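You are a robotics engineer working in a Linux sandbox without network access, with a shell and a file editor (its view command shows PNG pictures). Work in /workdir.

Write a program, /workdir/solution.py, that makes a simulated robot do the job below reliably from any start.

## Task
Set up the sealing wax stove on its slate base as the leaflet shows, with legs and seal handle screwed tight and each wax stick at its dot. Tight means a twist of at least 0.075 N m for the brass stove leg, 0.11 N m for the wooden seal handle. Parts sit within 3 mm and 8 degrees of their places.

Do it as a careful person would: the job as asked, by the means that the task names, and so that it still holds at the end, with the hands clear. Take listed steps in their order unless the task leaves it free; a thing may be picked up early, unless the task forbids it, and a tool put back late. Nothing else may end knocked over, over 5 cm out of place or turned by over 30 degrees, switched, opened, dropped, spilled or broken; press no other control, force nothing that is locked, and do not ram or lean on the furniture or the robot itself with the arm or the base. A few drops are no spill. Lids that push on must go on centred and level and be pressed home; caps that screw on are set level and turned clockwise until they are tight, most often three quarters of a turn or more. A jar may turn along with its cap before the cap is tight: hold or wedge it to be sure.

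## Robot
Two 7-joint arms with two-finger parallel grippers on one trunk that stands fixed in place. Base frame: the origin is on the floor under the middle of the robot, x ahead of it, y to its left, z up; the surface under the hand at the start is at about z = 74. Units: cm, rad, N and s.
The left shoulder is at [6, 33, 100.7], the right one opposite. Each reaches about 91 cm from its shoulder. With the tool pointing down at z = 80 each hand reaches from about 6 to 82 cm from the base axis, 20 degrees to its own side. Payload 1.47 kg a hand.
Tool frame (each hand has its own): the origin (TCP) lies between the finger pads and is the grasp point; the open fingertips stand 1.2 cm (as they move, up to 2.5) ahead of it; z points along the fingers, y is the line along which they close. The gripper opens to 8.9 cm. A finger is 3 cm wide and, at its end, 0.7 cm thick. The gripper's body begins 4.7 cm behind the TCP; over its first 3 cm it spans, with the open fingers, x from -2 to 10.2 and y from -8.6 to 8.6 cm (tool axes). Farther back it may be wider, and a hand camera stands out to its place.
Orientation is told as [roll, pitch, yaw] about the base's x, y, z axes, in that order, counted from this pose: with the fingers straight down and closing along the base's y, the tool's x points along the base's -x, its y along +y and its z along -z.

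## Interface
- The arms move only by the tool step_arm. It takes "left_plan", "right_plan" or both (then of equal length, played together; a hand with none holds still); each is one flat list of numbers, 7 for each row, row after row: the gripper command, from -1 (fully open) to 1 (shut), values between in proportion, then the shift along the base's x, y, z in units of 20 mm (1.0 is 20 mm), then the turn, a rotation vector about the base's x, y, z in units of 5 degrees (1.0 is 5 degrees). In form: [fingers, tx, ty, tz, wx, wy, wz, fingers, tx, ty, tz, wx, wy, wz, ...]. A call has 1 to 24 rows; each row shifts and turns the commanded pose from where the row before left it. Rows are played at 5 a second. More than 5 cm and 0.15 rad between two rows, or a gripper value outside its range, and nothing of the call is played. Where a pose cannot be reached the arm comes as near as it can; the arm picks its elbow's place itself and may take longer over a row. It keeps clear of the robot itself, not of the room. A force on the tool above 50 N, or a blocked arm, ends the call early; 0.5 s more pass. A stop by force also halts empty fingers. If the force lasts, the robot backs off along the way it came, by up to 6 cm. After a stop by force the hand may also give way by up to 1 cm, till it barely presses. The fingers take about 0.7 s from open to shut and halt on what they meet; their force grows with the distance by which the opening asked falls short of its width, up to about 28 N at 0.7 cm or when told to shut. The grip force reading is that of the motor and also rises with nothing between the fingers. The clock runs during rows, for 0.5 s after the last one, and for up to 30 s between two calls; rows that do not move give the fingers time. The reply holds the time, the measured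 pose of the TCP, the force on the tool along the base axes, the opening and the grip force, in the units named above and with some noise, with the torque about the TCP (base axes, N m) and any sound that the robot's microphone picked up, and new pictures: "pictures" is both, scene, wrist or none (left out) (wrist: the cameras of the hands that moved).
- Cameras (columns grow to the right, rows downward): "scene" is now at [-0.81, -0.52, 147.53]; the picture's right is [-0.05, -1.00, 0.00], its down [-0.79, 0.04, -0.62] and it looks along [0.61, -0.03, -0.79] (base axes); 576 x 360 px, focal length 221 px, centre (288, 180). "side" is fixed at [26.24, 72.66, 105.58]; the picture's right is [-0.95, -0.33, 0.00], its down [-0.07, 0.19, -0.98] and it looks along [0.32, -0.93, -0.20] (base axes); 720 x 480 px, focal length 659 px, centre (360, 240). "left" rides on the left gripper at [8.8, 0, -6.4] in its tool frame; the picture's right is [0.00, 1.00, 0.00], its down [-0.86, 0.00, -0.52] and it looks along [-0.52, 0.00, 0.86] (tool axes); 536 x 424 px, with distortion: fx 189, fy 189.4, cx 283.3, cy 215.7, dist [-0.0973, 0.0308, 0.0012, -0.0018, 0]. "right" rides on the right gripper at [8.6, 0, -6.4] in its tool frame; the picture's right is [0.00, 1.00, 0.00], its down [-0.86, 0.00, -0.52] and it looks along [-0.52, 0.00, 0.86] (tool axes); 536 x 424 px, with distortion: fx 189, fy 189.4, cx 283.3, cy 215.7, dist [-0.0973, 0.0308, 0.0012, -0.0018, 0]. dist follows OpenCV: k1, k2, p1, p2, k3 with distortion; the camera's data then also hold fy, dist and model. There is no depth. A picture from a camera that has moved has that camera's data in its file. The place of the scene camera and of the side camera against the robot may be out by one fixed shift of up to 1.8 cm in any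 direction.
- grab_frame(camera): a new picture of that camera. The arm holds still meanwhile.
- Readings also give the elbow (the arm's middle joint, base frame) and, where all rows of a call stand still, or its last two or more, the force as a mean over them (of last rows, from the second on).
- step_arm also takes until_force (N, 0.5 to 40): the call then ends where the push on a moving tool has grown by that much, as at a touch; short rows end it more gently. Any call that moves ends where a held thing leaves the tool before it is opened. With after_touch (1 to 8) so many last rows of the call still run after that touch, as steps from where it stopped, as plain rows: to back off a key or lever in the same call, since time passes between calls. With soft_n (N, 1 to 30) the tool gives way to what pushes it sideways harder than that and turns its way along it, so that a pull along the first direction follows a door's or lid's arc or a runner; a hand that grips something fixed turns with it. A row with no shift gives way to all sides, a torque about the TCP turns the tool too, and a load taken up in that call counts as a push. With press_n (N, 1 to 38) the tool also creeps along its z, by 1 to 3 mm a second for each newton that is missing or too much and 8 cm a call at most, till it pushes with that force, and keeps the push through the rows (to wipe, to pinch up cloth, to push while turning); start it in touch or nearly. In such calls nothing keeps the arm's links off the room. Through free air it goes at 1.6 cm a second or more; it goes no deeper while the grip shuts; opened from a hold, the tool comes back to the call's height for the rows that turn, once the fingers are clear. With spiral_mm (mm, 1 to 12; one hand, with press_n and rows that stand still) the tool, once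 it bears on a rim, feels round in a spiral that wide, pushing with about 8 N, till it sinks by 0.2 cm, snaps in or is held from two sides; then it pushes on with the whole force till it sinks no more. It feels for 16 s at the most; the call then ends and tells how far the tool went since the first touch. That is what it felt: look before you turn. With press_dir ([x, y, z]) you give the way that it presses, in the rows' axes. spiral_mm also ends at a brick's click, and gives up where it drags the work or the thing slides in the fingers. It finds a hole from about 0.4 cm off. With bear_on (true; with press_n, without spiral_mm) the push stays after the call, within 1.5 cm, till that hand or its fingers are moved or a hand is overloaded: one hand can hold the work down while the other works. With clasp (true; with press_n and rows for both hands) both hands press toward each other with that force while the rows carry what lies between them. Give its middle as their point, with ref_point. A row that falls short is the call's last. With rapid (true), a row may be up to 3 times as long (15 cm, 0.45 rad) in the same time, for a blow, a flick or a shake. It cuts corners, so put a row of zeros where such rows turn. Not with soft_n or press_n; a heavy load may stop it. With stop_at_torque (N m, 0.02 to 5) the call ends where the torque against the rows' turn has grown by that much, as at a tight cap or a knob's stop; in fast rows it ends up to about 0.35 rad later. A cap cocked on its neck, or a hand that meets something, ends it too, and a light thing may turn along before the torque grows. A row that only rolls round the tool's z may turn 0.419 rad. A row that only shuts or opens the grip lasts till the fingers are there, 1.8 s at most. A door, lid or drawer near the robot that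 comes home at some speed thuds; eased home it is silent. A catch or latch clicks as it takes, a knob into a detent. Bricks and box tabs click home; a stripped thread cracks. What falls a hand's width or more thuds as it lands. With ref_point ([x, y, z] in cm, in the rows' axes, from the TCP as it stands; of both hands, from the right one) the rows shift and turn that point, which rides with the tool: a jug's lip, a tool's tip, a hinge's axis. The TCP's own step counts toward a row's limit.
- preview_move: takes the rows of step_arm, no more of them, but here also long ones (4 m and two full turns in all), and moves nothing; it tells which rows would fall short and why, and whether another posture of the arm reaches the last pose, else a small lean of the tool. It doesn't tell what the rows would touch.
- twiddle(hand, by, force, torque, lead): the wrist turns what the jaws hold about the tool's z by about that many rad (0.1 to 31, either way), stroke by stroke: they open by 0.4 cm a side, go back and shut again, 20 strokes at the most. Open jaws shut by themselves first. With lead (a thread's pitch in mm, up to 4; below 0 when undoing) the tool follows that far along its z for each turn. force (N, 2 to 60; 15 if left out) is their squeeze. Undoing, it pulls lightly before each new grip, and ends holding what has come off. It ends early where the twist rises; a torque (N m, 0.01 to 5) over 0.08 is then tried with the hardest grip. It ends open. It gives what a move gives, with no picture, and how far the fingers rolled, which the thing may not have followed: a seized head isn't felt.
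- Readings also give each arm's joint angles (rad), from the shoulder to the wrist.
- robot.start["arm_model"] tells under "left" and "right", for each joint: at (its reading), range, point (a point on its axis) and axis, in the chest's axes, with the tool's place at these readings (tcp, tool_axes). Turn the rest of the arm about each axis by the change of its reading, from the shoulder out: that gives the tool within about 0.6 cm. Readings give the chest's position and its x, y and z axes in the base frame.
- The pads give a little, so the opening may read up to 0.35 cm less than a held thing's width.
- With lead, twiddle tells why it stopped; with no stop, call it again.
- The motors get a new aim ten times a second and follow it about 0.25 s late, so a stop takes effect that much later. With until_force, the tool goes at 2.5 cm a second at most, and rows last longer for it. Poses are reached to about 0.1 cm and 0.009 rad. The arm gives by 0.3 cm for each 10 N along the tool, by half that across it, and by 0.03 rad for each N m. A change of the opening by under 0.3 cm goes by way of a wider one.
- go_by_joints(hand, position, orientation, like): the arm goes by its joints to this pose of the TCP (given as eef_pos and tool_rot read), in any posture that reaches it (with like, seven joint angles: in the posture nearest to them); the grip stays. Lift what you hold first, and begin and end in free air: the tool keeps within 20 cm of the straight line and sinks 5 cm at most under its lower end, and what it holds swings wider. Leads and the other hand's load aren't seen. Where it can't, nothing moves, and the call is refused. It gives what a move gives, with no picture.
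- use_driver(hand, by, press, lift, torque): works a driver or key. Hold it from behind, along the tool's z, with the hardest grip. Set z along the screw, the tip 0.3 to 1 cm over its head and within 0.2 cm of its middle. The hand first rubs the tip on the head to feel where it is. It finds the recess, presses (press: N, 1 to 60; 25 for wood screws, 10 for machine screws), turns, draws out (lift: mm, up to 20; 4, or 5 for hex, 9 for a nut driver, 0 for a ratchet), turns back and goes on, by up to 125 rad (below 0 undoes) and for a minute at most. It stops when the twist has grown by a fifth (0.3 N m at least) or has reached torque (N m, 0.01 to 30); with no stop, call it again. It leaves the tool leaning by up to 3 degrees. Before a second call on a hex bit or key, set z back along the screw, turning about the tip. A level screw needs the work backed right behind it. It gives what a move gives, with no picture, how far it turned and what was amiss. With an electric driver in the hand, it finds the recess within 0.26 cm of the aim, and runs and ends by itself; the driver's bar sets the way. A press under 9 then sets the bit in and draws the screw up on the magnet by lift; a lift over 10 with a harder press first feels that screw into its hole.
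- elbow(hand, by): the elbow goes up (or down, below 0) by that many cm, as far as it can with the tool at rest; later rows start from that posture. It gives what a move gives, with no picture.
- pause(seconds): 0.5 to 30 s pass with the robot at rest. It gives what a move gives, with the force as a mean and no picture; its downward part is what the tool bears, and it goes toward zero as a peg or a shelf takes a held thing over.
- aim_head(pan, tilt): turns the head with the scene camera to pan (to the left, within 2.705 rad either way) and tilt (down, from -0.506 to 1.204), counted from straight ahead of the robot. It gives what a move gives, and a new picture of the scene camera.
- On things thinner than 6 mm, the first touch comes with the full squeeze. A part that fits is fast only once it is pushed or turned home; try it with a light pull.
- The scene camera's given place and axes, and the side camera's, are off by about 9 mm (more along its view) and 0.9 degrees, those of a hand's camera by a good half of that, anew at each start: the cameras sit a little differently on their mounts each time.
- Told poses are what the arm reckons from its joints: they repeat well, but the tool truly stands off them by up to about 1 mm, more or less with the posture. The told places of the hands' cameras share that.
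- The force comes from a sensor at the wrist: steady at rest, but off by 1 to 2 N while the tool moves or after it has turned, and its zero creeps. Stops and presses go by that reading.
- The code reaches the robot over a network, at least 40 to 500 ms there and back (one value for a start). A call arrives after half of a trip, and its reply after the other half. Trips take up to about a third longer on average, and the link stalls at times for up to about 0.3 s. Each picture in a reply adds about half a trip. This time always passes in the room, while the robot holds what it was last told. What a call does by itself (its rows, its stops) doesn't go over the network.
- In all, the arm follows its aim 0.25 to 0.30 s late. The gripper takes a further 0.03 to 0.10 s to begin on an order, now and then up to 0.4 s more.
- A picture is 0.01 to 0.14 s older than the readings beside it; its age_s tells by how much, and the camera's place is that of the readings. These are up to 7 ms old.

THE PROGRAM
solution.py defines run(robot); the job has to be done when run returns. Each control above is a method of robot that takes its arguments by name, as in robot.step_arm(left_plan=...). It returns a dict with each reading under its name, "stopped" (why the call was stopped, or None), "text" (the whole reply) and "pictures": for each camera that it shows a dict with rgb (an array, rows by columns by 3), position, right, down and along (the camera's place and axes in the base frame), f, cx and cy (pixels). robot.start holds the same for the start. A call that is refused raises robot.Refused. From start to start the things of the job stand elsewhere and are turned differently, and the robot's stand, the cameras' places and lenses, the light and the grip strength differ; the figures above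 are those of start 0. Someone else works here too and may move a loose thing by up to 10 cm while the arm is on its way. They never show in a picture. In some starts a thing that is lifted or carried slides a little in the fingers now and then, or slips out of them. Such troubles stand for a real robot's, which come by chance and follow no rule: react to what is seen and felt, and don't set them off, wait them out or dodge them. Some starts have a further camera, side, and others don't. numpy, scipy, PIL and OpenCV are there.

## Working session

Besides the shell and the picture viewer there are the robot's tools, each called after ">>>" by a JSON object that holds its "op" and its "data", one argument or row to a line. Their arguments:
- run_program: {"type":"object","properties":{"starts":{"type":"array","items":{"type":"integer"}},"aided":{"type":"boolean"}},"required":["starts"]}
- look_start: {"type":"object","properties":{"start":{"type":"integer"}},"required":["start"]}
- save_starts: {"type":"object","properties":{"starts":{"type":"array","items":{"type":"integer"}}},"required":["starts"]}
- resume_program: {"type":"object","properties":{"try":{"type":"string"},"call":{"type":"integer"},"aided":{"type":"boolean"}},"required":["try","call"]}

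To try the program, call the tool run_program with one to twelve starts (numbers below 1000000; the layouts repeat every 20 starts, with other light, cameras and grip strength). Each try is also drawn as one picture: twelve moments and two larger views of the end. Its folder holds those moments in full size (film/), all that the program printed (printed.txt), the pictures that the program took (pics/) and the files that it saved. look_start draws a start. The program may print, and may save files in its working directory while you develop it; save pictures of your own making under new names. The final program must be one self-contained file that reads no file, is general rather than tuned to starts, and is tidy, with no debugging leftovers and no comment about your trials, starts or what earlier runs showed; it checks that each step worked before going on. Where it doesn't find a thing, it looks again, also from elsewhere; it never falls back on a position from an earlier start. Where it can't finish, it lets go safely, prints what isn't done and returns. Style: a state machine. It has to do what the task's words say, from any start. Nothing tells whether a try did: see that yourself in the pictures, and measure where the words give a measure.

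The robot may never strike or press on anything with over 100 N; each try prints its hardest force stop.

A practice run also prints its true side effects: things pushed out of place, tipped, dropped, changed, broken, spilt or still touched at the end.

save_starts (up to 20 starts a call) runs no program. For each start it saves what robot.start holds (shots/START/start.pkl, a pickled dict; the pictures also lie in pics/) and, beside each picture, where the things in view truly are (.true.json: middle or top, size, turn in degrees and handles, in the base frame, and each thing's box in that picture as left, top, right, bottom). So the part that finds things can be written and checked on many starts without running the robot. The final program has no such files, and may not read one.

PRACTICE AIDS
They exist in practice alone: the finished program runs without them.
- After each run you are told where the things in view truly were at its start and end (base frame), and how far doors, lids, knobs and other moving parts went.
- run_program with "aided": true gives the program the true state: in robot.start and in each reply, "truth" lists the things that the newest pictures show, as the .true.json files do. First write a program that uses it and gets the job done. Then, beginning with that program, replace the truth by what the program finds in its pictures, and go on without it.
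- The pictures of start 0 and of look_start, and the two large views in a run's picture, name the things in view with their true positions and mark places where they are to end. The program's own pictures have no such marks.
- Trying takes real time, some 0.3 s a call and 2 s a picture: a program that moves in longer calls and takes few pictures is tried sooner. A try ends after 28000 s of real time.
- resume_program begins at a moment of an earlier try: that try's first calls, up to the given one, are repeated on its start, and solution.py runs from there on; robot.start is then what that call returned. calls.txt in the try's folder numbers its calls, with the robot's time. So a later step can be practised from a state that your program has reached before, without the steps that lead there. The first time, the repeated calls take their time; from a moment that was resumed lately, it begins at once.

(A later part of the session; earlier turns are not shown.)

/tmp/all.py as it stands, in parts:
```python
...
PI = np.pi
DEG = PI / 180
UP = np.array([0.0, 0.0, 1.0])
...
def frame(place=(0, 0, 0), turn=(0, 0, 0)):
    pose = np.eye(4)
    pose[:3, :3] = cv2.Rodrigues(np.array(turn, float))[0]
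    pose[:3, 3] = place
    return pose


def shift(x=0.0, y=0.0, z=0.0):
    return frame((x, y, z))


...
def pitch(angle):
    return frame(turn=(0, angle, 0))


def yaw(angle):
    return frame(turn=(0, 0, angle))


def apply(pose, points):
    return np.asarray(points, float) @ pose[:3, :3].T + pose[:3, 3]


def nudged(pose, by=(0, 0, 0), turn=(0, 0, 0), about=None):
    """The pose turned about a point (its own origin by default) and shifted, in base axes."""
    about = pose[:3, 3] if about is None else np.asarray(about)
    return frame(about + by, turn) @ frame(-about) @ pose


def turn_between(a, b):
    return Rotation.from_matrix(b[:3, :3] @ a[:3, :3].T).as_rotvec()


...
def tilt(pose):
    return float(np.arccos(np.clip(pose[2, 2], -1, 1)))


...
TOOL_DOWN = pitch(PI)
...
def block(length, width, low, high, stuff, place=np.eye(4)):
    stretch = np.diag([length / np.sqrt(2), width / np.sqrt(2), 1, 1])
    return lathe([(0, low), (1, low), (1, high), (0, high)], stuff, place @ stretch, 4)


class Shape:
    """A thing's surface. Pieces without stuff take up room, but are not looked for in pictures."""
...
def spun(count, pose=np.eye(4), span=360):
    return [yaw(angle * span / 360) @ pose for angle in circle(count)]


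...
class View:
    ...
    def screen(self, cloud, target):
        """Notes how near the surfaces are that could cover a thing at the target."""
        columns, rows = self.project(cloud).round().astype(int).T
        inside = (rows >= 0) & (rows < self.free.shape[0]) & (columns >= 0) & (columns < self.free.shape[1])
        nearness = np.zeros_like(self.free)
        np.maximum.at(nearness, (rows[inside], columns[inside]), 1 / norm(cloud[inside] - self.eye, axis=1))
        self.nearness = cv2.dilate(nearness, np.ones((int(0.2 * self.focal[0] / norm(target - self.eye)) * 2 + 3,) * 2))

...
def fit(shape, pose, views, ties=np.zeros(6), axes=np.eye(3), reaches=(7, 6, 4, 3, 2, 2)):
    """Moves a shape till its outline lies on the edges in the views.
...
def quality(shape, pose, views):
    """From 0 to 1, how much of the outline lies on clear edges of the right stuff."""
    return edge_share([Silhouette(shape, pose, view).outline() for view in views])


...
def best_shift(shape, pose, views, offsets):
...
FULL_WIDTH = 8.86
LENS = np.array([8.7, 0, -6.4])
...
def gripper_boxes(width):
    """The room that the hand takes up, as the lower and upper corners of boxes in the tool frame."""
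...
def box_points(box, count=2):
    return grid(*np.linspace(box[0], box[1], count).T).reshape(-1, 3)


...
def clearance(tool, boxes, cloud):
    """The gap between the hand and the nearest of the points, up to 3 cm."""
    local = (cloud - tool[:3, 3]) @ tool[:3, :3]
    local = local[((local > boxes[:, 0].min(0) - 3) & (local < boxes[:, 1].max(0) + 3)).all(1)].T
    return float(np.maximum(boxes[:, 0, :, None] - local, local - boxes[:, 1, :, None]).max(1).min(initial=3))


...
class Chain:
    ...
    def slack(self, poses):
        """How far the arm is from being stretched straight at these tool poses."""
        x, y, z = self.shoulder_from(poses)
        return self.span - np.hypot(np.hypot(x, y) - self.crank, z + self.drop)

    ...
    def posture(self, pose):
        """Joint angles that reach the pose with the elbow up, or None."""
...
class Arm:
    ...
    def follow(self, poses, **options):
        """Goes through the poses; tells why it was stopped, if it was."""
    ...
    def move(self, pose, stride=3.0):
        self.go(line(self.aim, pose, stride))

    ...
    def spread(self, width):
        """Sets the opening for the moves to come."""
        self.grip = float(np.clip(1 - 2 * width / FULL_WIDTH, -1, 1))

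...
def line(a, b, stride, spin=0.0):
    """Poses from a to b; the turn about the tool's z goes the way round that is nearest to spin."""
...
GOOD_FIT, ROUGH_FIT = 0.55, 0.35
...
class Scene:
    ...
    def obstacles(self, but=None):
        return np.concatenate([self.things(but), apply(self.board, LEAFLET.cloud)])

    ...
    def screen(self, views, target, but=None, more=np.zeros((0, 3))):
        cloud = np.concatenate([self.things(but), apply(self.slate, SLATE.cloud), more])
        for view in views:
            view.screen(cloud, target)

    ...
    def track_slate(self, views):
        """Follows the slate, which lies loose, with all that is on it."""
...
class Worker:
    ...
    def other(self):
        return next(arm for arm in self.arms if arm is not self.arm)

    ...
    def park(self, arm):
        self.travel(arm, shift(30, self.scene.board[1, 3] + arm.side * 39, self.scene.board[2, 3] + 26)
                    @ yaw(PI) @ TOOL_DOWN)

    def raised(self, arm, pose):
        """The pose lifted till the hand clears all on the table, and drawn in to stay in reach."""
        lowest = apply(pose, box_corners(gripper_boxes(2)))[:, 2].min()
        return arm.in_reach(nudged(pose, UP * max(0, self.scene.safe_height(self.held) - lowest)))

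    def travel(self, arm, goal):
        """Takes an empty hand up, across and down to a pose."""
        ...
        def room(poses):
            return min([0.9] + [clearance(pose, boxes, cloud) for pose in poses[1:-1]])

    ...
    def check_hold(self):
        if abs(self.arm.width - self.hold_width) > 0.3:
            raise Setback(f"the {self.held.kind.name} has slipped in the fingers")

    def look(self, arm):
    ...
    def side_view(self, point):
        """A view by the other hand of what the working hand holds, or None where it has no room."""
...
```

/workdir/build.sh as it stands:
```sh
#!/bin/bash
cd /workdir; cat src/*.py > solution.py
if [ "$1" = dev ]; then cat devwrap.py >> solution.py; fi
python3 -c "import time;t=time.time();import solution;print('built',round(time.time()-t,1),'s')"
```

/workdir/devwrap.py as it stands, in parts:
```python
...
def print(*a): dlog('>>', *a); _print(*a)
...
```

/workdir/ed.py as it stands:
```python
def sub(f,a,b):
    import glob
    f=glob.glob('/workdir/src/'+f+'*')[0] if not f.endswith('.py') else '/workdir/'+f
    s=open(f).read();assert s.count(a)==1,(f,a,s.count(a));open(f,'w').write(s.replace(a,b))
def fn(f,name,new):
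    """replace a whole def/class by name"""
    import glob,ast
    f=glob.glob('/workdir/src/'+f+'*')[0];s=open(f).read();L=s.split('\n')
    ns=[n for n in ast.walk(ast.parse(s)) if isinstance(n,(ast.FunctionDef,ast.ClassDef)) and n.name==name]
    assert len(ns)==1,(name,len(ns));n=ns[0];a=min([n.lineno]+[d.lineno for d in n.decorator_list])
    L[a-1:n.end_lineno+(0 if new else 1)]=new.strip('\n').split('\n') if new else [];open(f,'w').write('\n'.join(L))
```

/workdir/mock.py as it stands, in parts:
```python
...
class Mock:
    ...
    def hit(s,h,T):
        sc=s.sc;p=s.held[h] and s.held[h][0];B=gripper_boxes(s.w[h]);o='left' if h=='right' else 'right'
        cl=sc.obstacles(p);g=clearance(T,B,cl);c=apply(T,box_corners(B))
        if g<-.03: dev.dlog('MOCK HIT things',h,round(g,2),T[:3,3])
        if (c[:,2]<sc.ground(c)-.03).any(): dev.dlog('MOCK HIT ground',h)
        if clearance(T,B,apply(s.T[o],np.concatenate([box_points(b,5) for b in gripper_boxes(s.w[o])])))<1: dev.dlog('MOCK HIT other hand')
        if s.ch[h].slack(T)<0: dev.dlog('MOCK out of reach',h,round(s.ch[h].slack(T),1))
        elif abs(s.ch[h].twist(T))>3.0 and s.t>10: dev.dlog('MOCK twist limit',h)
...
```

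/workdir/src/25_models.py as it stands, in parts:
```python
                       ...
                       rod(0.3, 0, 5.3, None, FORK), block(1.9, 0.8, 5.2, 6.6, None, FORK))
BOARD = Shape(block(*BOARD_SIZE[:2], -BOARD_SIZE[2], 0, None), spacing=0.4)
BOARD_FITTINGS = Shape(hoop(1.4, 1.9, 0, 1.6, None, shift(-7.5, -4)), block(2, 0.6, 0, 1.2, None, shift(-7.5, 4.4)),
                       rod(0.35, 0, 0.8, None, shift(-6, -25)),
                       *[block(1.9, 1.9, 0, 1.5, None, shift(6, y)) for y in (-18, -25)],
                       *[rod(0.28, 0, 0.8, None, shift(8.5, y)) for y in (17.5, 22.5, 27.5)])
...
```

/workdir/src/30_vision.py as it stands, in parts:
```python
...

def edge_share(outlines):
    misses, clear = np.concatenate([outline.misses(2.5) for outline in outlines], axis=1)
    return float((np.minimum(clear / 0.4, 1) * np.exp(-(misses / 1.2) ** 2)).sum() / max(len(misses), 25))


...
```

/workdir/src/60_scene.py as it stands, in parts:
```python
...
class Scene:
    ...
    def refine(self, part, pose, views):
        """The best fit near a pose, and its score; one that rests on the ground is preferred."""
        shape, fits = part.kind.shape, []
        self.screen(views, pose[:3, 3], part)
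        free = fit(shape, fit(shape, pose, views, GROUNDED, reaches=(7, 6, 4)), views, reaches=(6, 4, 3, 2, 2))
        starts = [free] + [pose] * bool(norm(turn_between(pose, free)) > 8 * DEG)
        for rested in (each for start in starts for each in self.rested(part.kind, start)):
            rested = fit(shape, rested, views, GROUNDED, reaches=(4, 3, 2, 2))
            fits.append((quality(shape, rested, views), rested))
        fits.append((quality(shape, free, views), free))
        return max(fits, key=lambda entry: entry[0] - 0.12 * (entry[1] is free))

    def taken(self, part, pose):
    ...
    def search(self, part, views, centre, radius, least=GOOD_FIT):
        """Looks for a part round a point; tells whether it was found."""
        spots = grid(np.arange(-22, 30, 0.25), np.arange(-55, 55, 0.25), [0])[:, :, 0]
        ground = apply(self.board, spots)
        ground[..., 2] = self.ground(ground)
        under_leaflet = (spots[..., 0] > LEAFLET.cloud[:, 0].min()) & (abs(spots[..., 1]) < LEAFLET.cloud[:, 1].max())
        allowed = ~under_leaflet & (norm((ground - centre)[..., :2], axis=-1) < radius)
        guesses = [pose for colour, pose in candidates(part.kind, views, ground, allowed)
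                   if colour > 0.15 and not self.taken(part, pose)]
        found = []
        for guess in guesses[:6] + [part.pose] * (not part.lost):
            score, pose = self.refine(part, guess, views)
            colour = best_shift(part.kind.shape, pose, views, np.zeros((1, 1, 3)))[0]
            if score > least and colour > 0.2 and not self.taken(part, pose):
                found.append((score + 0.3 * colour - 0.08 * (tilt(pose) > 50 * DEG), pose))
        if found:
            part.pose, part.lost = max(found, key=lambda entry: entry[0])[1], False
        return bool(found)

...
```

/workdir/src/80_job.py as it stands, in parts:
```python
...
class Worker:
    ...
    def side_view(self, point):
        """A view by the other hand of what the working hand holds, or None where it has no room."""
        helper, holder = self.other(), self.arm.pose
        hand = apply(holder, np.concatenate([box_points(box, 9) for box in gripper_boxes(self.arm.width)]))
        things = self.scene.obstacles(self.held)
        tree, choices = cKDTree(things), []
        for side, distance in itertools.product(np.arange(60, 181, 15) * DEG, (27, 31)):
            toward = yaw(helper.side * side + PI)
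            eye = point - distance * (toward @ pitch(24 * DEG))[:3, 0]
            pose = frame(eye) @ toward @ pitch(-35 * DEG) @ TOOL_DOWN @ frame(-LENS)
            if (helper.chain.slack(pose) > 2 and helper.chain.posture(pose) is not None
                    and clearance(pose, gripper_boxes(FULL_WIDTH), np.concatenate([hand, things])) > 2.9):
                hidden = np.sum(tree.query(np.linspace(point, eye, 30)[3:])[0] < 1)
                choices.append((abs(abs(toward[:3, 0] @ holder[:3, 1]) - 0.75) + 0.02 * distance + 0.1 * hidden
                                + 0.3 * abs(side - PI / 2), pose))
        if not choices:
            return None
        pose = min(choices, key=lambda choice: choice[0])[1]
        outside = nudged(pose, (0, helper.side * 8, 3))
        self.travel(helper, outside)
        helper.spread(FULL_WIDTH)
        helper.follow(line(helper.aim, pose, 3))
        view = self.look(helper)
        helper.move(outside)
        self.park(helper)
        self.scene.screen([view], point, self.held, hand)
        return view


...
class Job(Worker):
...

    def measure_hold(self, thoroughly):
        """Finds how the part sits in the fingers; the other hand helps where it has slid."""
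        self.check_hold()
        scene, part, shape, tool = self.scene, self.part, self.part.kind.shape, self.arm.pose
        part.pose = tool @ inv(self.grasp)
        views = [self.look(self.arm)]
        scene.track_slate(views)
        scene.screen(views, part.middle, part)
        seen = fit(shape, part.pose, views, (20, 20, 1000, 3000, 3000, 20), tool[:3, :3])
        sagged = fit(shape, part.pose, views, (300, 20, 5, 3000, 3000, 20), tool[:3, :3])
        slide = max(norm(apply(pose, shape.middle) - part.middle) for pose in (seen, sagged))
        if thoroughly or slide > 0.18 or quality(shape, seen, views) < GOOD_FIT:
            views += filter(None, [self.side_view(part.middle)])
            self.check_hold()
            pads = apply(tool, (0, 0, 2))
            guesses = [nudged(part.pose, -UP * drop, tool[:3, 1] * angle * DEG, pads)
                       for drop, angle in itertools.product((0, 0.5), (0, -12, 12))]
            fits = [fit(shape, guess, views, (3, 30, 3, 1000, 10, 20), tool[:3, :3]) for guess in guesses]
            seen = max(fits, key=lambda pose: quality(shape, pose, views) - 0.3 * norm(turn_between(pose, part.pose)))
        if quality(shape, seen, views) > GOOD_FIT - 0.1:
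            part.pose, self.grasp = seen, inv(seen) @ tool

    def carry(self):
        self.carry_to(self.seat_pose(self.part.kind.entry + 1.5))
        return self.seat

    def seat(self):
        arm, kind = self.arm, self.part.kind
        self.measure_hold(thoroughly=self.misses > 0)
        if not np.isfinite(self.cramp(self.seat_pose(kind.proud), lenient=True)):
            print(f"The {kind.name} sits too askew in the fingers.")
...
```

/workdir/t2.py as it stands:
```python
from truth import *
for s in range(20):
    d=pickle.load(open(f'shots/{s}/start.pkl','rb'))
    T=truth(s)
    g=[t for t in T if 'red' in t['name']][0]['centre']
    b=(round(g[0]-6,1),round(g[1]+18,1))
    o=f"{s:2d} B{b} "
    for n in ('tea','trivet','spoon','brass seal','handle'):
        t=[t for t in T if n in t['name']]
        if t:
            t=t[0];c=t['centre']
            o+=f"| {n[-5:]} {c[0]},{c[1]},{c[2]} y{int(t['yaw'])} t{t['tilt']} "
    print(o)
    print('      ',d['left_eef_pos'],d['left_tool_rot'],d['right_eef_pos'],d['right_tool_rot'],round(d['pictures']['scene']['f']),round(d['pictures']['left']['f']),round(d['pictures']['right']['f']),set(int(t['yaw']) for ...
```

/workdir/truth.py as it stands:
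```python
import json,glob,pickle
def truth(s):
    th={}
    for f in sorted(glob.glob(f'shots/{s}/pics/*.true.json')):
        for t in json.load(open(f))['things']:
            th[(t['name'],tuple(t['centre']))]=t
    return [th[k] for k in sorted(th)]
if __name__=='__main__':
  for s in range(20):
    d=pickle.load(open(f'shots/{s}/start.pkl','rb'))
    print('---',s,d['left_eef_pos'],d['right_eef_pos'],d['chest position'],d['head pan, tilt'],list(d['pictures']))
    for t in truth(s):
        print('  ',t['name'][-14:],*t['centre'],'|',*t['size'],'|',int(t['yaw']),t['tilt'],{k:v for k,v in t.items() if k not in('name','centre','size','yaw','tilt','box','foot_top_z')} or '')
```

View /workdir/v/a.jpg

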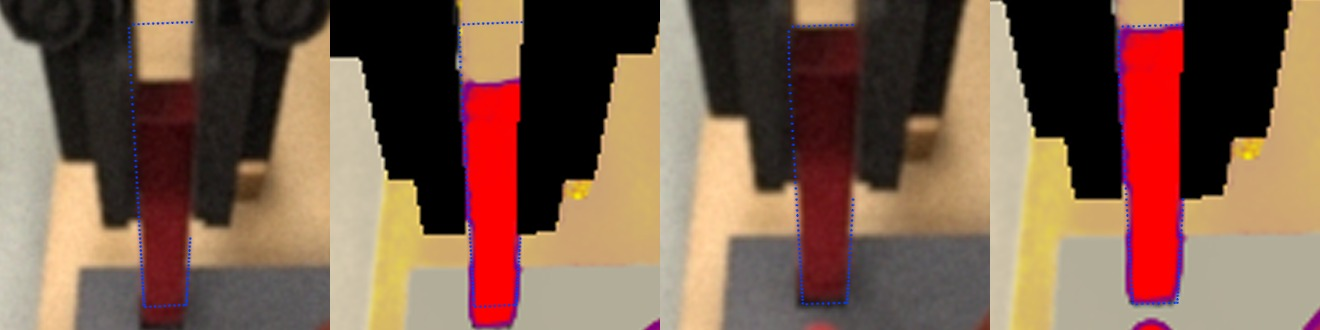

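```bash
cd /workdir && cat > e2.py <<'E'
from ed import *
fn('80','measure_hold','''
    def measure_hold(self, thoroughly):
        """Finds how the part sits in the fingers; the other hand helps where it has slid."""
        self.check_hold()
        scene, part, shape, tool = self.scene, self.part, self.part.kind.shape, self.arm.pose
        part.pose = tool @ inv(self.grasp)
        views = [self.look(self.arm)]
        scene.track_slate(views)
        scene.screen(views, part.middle, part)

        def best_fit(guesses, ties):
            return max((fit(shape, guess, views, ties, tool[:3, :3]) for guess in guesses),
                       key=lambda pose: quality(shape, pose, views) + 0.5 * colour_match(shape, pose, views)
                       - 0.3 * norm(turn_between(pose, part.pose)) - 0.04 * norm((pose - part.pose)[:3, 3]))

        seen = best_fit([part.pose], (20, 20, 1000, 3000, 3000, 20))
        sagged = best_fit([nudged(part.pose, -UP * drop) for drop in (0, 0.5, 1, 1.5, 2)], (300, 20, 5, 3000, 3000, 20))
        slide, sag = (norm(apply(pose, shape.middle) - part.middle) for pose in (seen, sagged))
        if thoroughly or max(slide, sag) > 0.18 or quality(shape, seen, views) < GOOD_FIT:
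            views += filter(None, [self.side_view(part.middle)])
            self.check_hold()
            pads = apply(tool, (0, 0, 2))
            seen = sagged if sag > 0.18 else seen
            if len(views) > 1:
                seen = best_fit([nudged(pose, turn=tool[:3, 1] * angle * DEG, about=pads)
                                 for pose in (part.pose, sagged) for angle in (0, -12, 12, -28, 28)],
                                (3, 30, 3, 1000, 10, 20))
        if quality(shape, seen, views) > GOOD_FIT - 0.1:
            part.pose, self.grasp = seen, inv(seen) @ tool
''')
sub('30','''def edge_share(outlines):''','''def colour_match(shape, pose, views):
    return best_shift(shape, pose, views, np.zeros((1, 1, 3)))[0]


def edge_share(outlines):''')
sub('60','colour = best_shift(part.kind.shape, pose, views, np.zeros((1, 1, 3)))[0]','colour = colour_match(part.kind.shape, pose, views)')
sub('25','''BOARD = Shape(block(*BOARD''','''HOLDERS = [shift(6, -18), shift(6, -25)]
BOARD = Shape(block(*BOARD''')
sub('25','*[block(1.9, 1.9, 0, 1.5, None, shift(6, y)) for y in (-18, -25)],','*[block(1.9, 1.9, 0, 1.5, None, holder) for holder in HOLDERS],')
sub('60','''        return max(fits, key=lambda entry: entry[0] - 0.12 * (entry[1] is free))
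''','''        score, pose = max(fits, key=lambda entry: entry[0] - 0.12 * (entry[1] is free))
        return score, self.squared(pose)

    def squared(self, pose):
        """What stands in one of the board's square holders is in line with the board."""
        if tilt(pose) > 8 * DEG or min(norm((pose - self.board @ holder)[:2, 3]) for holder in HOLDERS) > 0.5:
            return pose
        return nudged(pose, turn=min((turn_between(pose, self.board @ turn) for turn in spun(4)), key=norm))
''')
sub('80','''            if (helper.chain.slack(pose) > 2 and helper.chain.posture(pose) is not None
                    and clearance''','''            outside = self.raised(helper, nudged(pose, (0, helper.side * 8, 3)))
            if (helper.chain.slack(pose) > 2 and all(helper.chain.posture(each) is not None for each in (pose, outside))
                    and clearance''')
sub('80','''                                + 0.3 * abs(side - PI / 2), pose))''','''                                + 0.3 * abs(side - PI / 2), pose, outside))''')
sub('80','''        pose = min(choices, key=lambda choice: choice[0])[1]
        outside = nudged(pose, (0, helper.side * 8, 3))
''','''        _, pose, outside = min(choices, key=lambda choice: choice[0])
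''')
E
python3 e2.py && sed -i "s/dev.dlog('MOCK HIT other hand')/dev.dlog('MOCK HIT other hand',h,T[:3,3],s.T[o][:3,3])/" mock.py && (python3 mock.py 18 3 7 & python3 mock.py 3 2 5 8; wait)
```

```text
['3', '2', '5', '8'] sim 965s real 66s bad [] 
    3x >> Setback: the held thing left the tool.
['18', '3', '7'] sim 987s real 69s bad [] 
    2x >> Setback: the held thing left the tool. 
    2x MOCK HIT other hand right 
```

```bash
cd /workdir && grep -B8 -A4 "MOCK HIT" /tmp/mock18/log.txt | cut -c1-200; python3 t2.py | cut -c1-220
```

```text
    hold: vs plan [-0.03 -0.    0.05] [ 0.   -0.25 -0.03] at [61.18 14.01 78.28] tilt 90.3 err [-0.01  0.02 -0.05] true tilt 90 slate [67.72 -6.98 77.16]
[131] t=288 cpu=35 locate stove leg
    search stove leg True [0.94 0.94] at [61.19 14.05 75.82] tilt 90.0 err [ 0.    0.03 -0.01] true tilt 90
[137] t=296 cpu=36 pick stove leg
    plan left cost 4.89 tcp [-2.3   0.    4.65] lean 45 slant 45 open 2.8 twist -1.9>-1.4 0.1s
    plan left cost 4.84 tcp [-2.3   0.    4.65] lean 45 slant 45 open 2.8 twist -1.9>-1.9 0.1s
    track stove leg True [0.96 0.94 0.88] at [61.17 14.06 75.81] tilt 90.0 err [-0.01  0.04 -0.02] true tilt 90
[144] t=307 cpu=37 set_aside stove leg
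MOCK HIT other hand right [48.63 -8.95 97.39] [60.6  11.77 82.32]
MOCK HIT other hand right [48.63 -8.95 97.39] [60.6  11.77 82.32]
    SIDE VIEW True
    hold: vs plan [ 0.03 -0.01  0.01] [ 0.   -0.4   0.01] at [61.19 14.03 80.51] tilt 0.4 err [-0.02  0.   -0.03] true tilt 0 slate [67.72 -6.98 77.16]
[159] t=330 cpu=38 locate stove leg
    search stove leg True [0.95 0.94] at [61.21 14.02 78.  ] tilt 0.0 err [ 0.    0.02 -0.  ] true tilt 0
 0 B(57.2, -12.0) | tea 73.1,20.6,74.7 y-86 t0 | rivet 41.9,11.6,75.1 y-141 t15 | spoon 44.8,-11.9,75.3 y-110 t28 |  seal 51.3,-22.4,76.4 y-81 t0 | andle 53.8,-36.2,78.4 y-172 t0 
       [43.86, 14.77, 103.84] [0.0, 0.0, 0.0] [41.67, -20.16, 105.89] [0.0, -0.002, 0.0] 221 189 189 {-90}
 1 B(42.2, -17.0) | tea 37.8,2.0,75.8 y168 t0 | rivet 38.2,18.4,74.6 y-27 t0 | spoon 54.9,-45.6,75.3 y101 t12 |  seal 26.0,-37.2,75.3 y33 t0 | andle 39.2,-46.8,78.4 y-144 t0 
       [46.22, 2.71, 105.67] [0.0, -0.002, 0.002] [37.74, -26.94, 108.38] [0.002, 0.0, -0.002] 254 189 189 {-90}
 2 B(52.2, -12.0) | tea 40.4,10.8,75.8 y47 t0 | rivet 42.3,-1.1,75.7 y-37 t0 | spoon 55.7,-44.4,75.1 y-141 t3 |  seal 39.8,-26.5,76.4 y-30 t0 | andle 42.6,-34.5,78.4 y121 t0 
       [37.45, 11.58, 107.28] [0.0, 0.0, 0.001] [43.18, -28.13, 106.64] [0.0, 0.001, 0.0] 236 189 189 {-90}
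 3 B(47.2, -7.0) | tea 32.0,11.7,74.7 y160 t0 | rivet 39.7,23.0,75.7 y-63 t0 | spoon 36.4,-13.7,75.2 y161 t5 |  seal 45.3,-26.4,76.4 y156 t0 | andle 47.2,-31.1,78.4 y-102 t0 
       [41.17, 21.02, 108.9] [0.002, 0.0, 0.0] [41.42, -20.58, 105.18] [0.0, -0.002, 0.0] 233 189 189 {-90}
 4 B(47.2, -2.0) | tea 32.6,-6.7,74.7 y-76 t0 | rivet 49.1,18.9,75.7 y-26 t0 | spoon 59.3,-29.1,75.6 y97 t6 |  seal 40.0,-15.0,76.4 y-107 t0 | andle 36.3,-26.7,78.4 y-49 t0 
       [42.31, 18.79, 103.84] [0.0, -0.002, 0.0] [42.69, -17.89, 105.2] [0.0, -0.002, 0.0] 290 189 189 {-90}
 5 B(57.2, -7.0) | tea 42.4,-6.1,74.7 y-81 t0 | rivet 68.4,29.7,74.6 y89 t0 | spoon 45.1,3.2,75.4 y-56 t32 |  seal 47.0,-27.0,76.4 y-61 t0 | andle 40.5,-31.6,77.3 y22 t0 
       [42.26, 18.91, 103.62] [0.0, 0.0, 0.002] [45.3, -20.66, 100.5] [0.001, -0.003, 0.0] 232 189 189 {-90}
 6 B(47.2, -7.0) | tea 45.4,24.7,75.5 y42 t30 | rivet 60.3,29.6,74.6 y27 t0 | spoon 32.6,-8.2,75.1 y-124 t3 |  seal 47.5,-30.3,76.4 y-22 t0 | andle 42.9,-36.6,78.4 y-21 t0 
       [41.22, 21.1, 103.78] [0.0, 0.0, 0.002] [42.32, -18.64, 103.49] [0.0, 0.0, 0.002] 240 189 189 {-90}
 7 B(62.2, -7.0) | tea 48.5,16.9,75.4 y119 t24 | rivet 79.4,21.8,74.6 y-11 t0 | spoon 54.7,-7.1,76.4 y-90 t0 |  seal 63.1,-23.3,76.4 y2 t0 | andle 65.4,-28.8,78.4 y-172 t0 
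       [34.65, 61.02, 109.53] [0.0, 0.0, 0.0] [35.95, -59.58, 100.78] [0.0, 0.0, 0.0] 228 189 189 {-90}
 8 B(62.2, 3.0) | tea 68.8,37.8,74.7 y94 t0 | rivet 51.8,4.0,75.7 y21 t0 | spoon 52.8,-7.7,75.7 y144 t5 |  seal 61.2,-19.9,76.4 y115 t0 | andle 55.8,-31.5,75.1 y168 t85 
       [46.52, 28.48, 102.29] [0.0, 0.0, 0.0] [39.53, -54.87, 108.02] [0.0, 0.0, 0.0] 238 189 189 {-90}
 9 B(47.2, -7.0) | tea 61.4,18.6,75.3 y17 t19 | rivet 58.4,29.1,74.6 y-13 t0 | spoon 40.2,7.3,75.7 y89 t5 |  seal 32.5,-22.6,75.3 y131 t0 | andle 49.5,-28.9,78.4 y-80 t0 
       [42.23, 18.89, 108.46] [0.0, 0.0, 0.002] [43.54, -15.7, 99.35] [0.0, 0.0, 0.002] 240 189 189 {-90}
10 B(52.2, -17.0) | tea 38.3,8.6,75.4 y-178 t21 | rivet 46.7,8.3,75.7 y-123 t0 | spoon 47.8,-29.5,75.7 y-99 t5 |  seal 46.5,-38.7,76.4 y-130 t0 | andle 49.6,-46.8,78.4 y125 t0 
       [45.35, 9.27, 104.84] [0.0, 0.0, 0.002] [43.52, -34.9, 105.76] [0.0, 0.0, 0.0] 271 189 189 {-90}
11 B(57.2, -17.0) | tea 41.8,-2.0,74.7 y-46 t0 | rivet 68.8,18.3,74.6 y-163 t0 | spoon 49.8,-14.9,75.7 y-16 t5 |  seal 43.2,-39.4,75.7 y-3 t33 | andle 48.4,-45.2,78.4 y-121 t0 
       [43.77, 14.96, 104.25] [0.0, 0.0, 0.0] [44.39, -34.0, 106.58] [0.0, 0.0, 0.0] 247 189 189 {-90}
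12 B(57.2, 3.0) | tea 48.5,14.8,75.8 y-21 t0 | rivet 56.6,36.8,75.1 y142 t14 | spoon 46.7,-28.5,74.7 y164 t16 |  seal 53.2,-17.6,76.4 y-152 t0 | andle 56.6,-24.7,78.4 y-88 t0 
       [41.26, 21.06, 106.7] [-0.002, 0.0, 0.002] [42.88, -17.51, 104.4] [-0.003, -0.007, -0.005] 247 189 189 {-90}
13 B(62.2, 3.0) | tea 57.9,23.4,75.8 y-77 t0 | rivet 60.8,33.8,75.8 y-63 t16 | spoon 48.9,-7.6,75.0 y99 t3 |  seal 56.2,-12.4,76.4 y78 t0 | andle 59.0,-27.2,78.4 y95 t0 
       [45.54, 24.68, 108.16] [0.0, 0.0, 0.0] [44.21, -13.66, 99.43] [0.0, 0.0, 0.0] 229 189 189 {-90}
14 B(52.2, -2.0) | tea 53.7,17.7,75.8 y38 t0 | rivet 42.9,24.7,75.7 y74 t0 | spoon 38.7,1.3,75.3 y28 t12 |  seal 47.5,-17.1,76.4 y132 t0 | andle 49.0,-23.3,78.4 y-9 t0 
       [38.08, 26.29, 105.73] [0.0, 0.0, 0.0] [44.28, -13.45, 103.26] [0.0, 0.0, 0.0] 231 189 189 {-90}
15 B(52.2, -7.0) | tea 38.1,-14.2,75.3 y-103 t20 | rivet 50.7,13.3,75.7 y16 t0 | spoon 52.9,-33.9,75.7 y95 t6 |  seal 45.8,-20.4,76.4 y-3 t0 | andle 36.2,-28.3,77.3 y101 t0 
       [43.53, 15.69, 102.83] [0.0, 0.0, 0.0] [38.61, -25.65, 110.29] [-0.002, -0.002, -0.002] 268 189 189 {-90}
16 B(47.2, -12.0) | tea 32.1,6.4,74.7 y-134 t0 | rivet 42.1,15.5,75.7 y-111 t0 | spoon 42.4,-46.6,74.6 y-11 t5 |  seal 42.3,-18.0,76.4 y-24 t0 | andle 40.9,-33.7,78.4 y41 t0 
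       [44.47, 12.81, 99.87] [0.0, 0.0, 0.002] [39.5, -23.94, 106.98] [0.005, -0.002, 0.004] 224 189 189 {-90}
17 B(42.2, -2.0) | tea 27.3,11.9,74.7 y57 t0 | rivet 61.1,26.1,74.6 y58 t0 | spoon 54.5,-33.5,74.8 y67 t35 |  seal 27.3,-17.8,75.3 y60 t0 | andle 33.5,-22.3,78.4 y150 t0 
       [61.46, 24.71, 99.47] [0.0, 0.0, 0.0] [35.83, -15.86, 110.28] [0.004, -0.004, 0.002] 262 189 189 {-90}
18 B(62.2, -7.0) | tea 70.6,28.4,74.7 y140 t0 | rivet 62.5,26.3,75.2 y92 t12 | spoon 49.2,-5.9,75.3 y-101 t33 |  seal 46.7,-15.6,75.3 y-125 t0 | andle 48.6,-33.8,77.3 y84 t0 
       [33.73, 61.9, 108.71] [0.0, 0.0, 0.002] [42.1, -19.29, 106.16] [0.004, -0.002, 0.002] 225 189 189 {-90}
19 B(52.2, -2.0) | tea 49.3,15.2,75.8 y17 t0 | rivet 38.8,8.2,75.5 y-91 t14 | spoon 46.5,-11.0,75.7 y61 t5 |  seal 55.3,-23.5,76.4 y-88 t0 | andle 52.3,-28.0,78.4 y136 t0 
       [42.31, 18.78, 104.06] [0.0, 0.0, 0.002] [42.04, -19.26, 102.72] [-0.004, 0.0, 0.002] 223 189 189 {-90}
```

```bash
cd /workdir && cat > e3.py <<'E'
from ed import *
fn('80','side_view','''
    def side_view(self, point):
        """A view by the other hand of what the working hand holds, or None where it has no room."""
        helper, holder = self.other(), self.arm.pose
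        hand = apply(holder, np.concatenate([box_points(box, 9) for box in gripper_boxes(self.arm.width)]))
        things = self.scene.obstacles(self.held)
        tree, choices = cKDTree(things), []

        def possible(tool):
            return (helper.chain.posture(tool) is not None
                    and clearance(tool, gripper_boxes(FULL_WIDTH), np.concatenate([hand, things])) > 2.9)

        for side, distance in itertools.product(np.arange(60, 181, 15) * DEG, (27, 31)):
            toward = yaw(helper.side * side + PI)
            eye = point - distance * (toward @ pitch(24 * DEG))[:3, 0]
            pose = frame(eye) @ toward @ pitch(-35 * DEG) @ TOOL_DOWN @ frame(-LENS)
            outside = self.raised(helper, nudged(pose, (0, helper.side * 8, 3)))
            if helper.chain.slack(pose) > 2 and possible(pose) and possible(outside):
                hidden = np.sum(tree.query(np.linspace(point, eye, 30)[3:])[0] < 1)
                choices.append((abs(abs(toward[:3, 0] @ holder[:3, 1]) - 0.75) + 0.02 * distance + 0.1 * hidden
                                + 0.3 * abs(side - PI / 2), pose, outside))
        if not choices:
            return None
        _, pose, outside = min(choices, key=lambda choice: choice[0])
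        view = None
        try:
            self.travel(helper, outside)
            helper.spread(FULL_WIDTH)
            helper.follow(line(helper.aim, pose, 3))
            view = self.look(helper)
            self.scene.screen([view], point, self.held, hand)
            helper.move(outside)
        except Setback as setback:
            print(f"The other hand could not get round to look: {setback}.")
        self.park(helper)
        return view
''')
E
python3 e3.py && (python3 mock.py 18 3 7 & python3 mock.py 16 1 4 9; wait) && ./build.sh dev
```

```text
['18', '3', '7'] sim 987s real 65s bad [] 
    2x >> Setback: the held thing left the tool. 
    4x MOCK HIT other hand right 
['16', '1', '4', '9'] sim 832s real 77s bad ['melting spoon', 'seal', 'seal handle', 'red wax stick', 'green wax stick'] 
    3x >> Setback: the held thing left the tool. 
    2x >> Setback: there is no room to take hold of the melting spoon. 
    1x MOCK HIT things left -0.6  
    1x MOCK HIT things left -0.58  
    1x MOCK HIT things left -0.56  
    1x MOCK HIT things left -0.52  
    1x MOCK HIT things left -0.27  
    1x >> Not done: melting spoon, seal, seal handle, red wax stick, green wax stick.
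built 0.5 s
```

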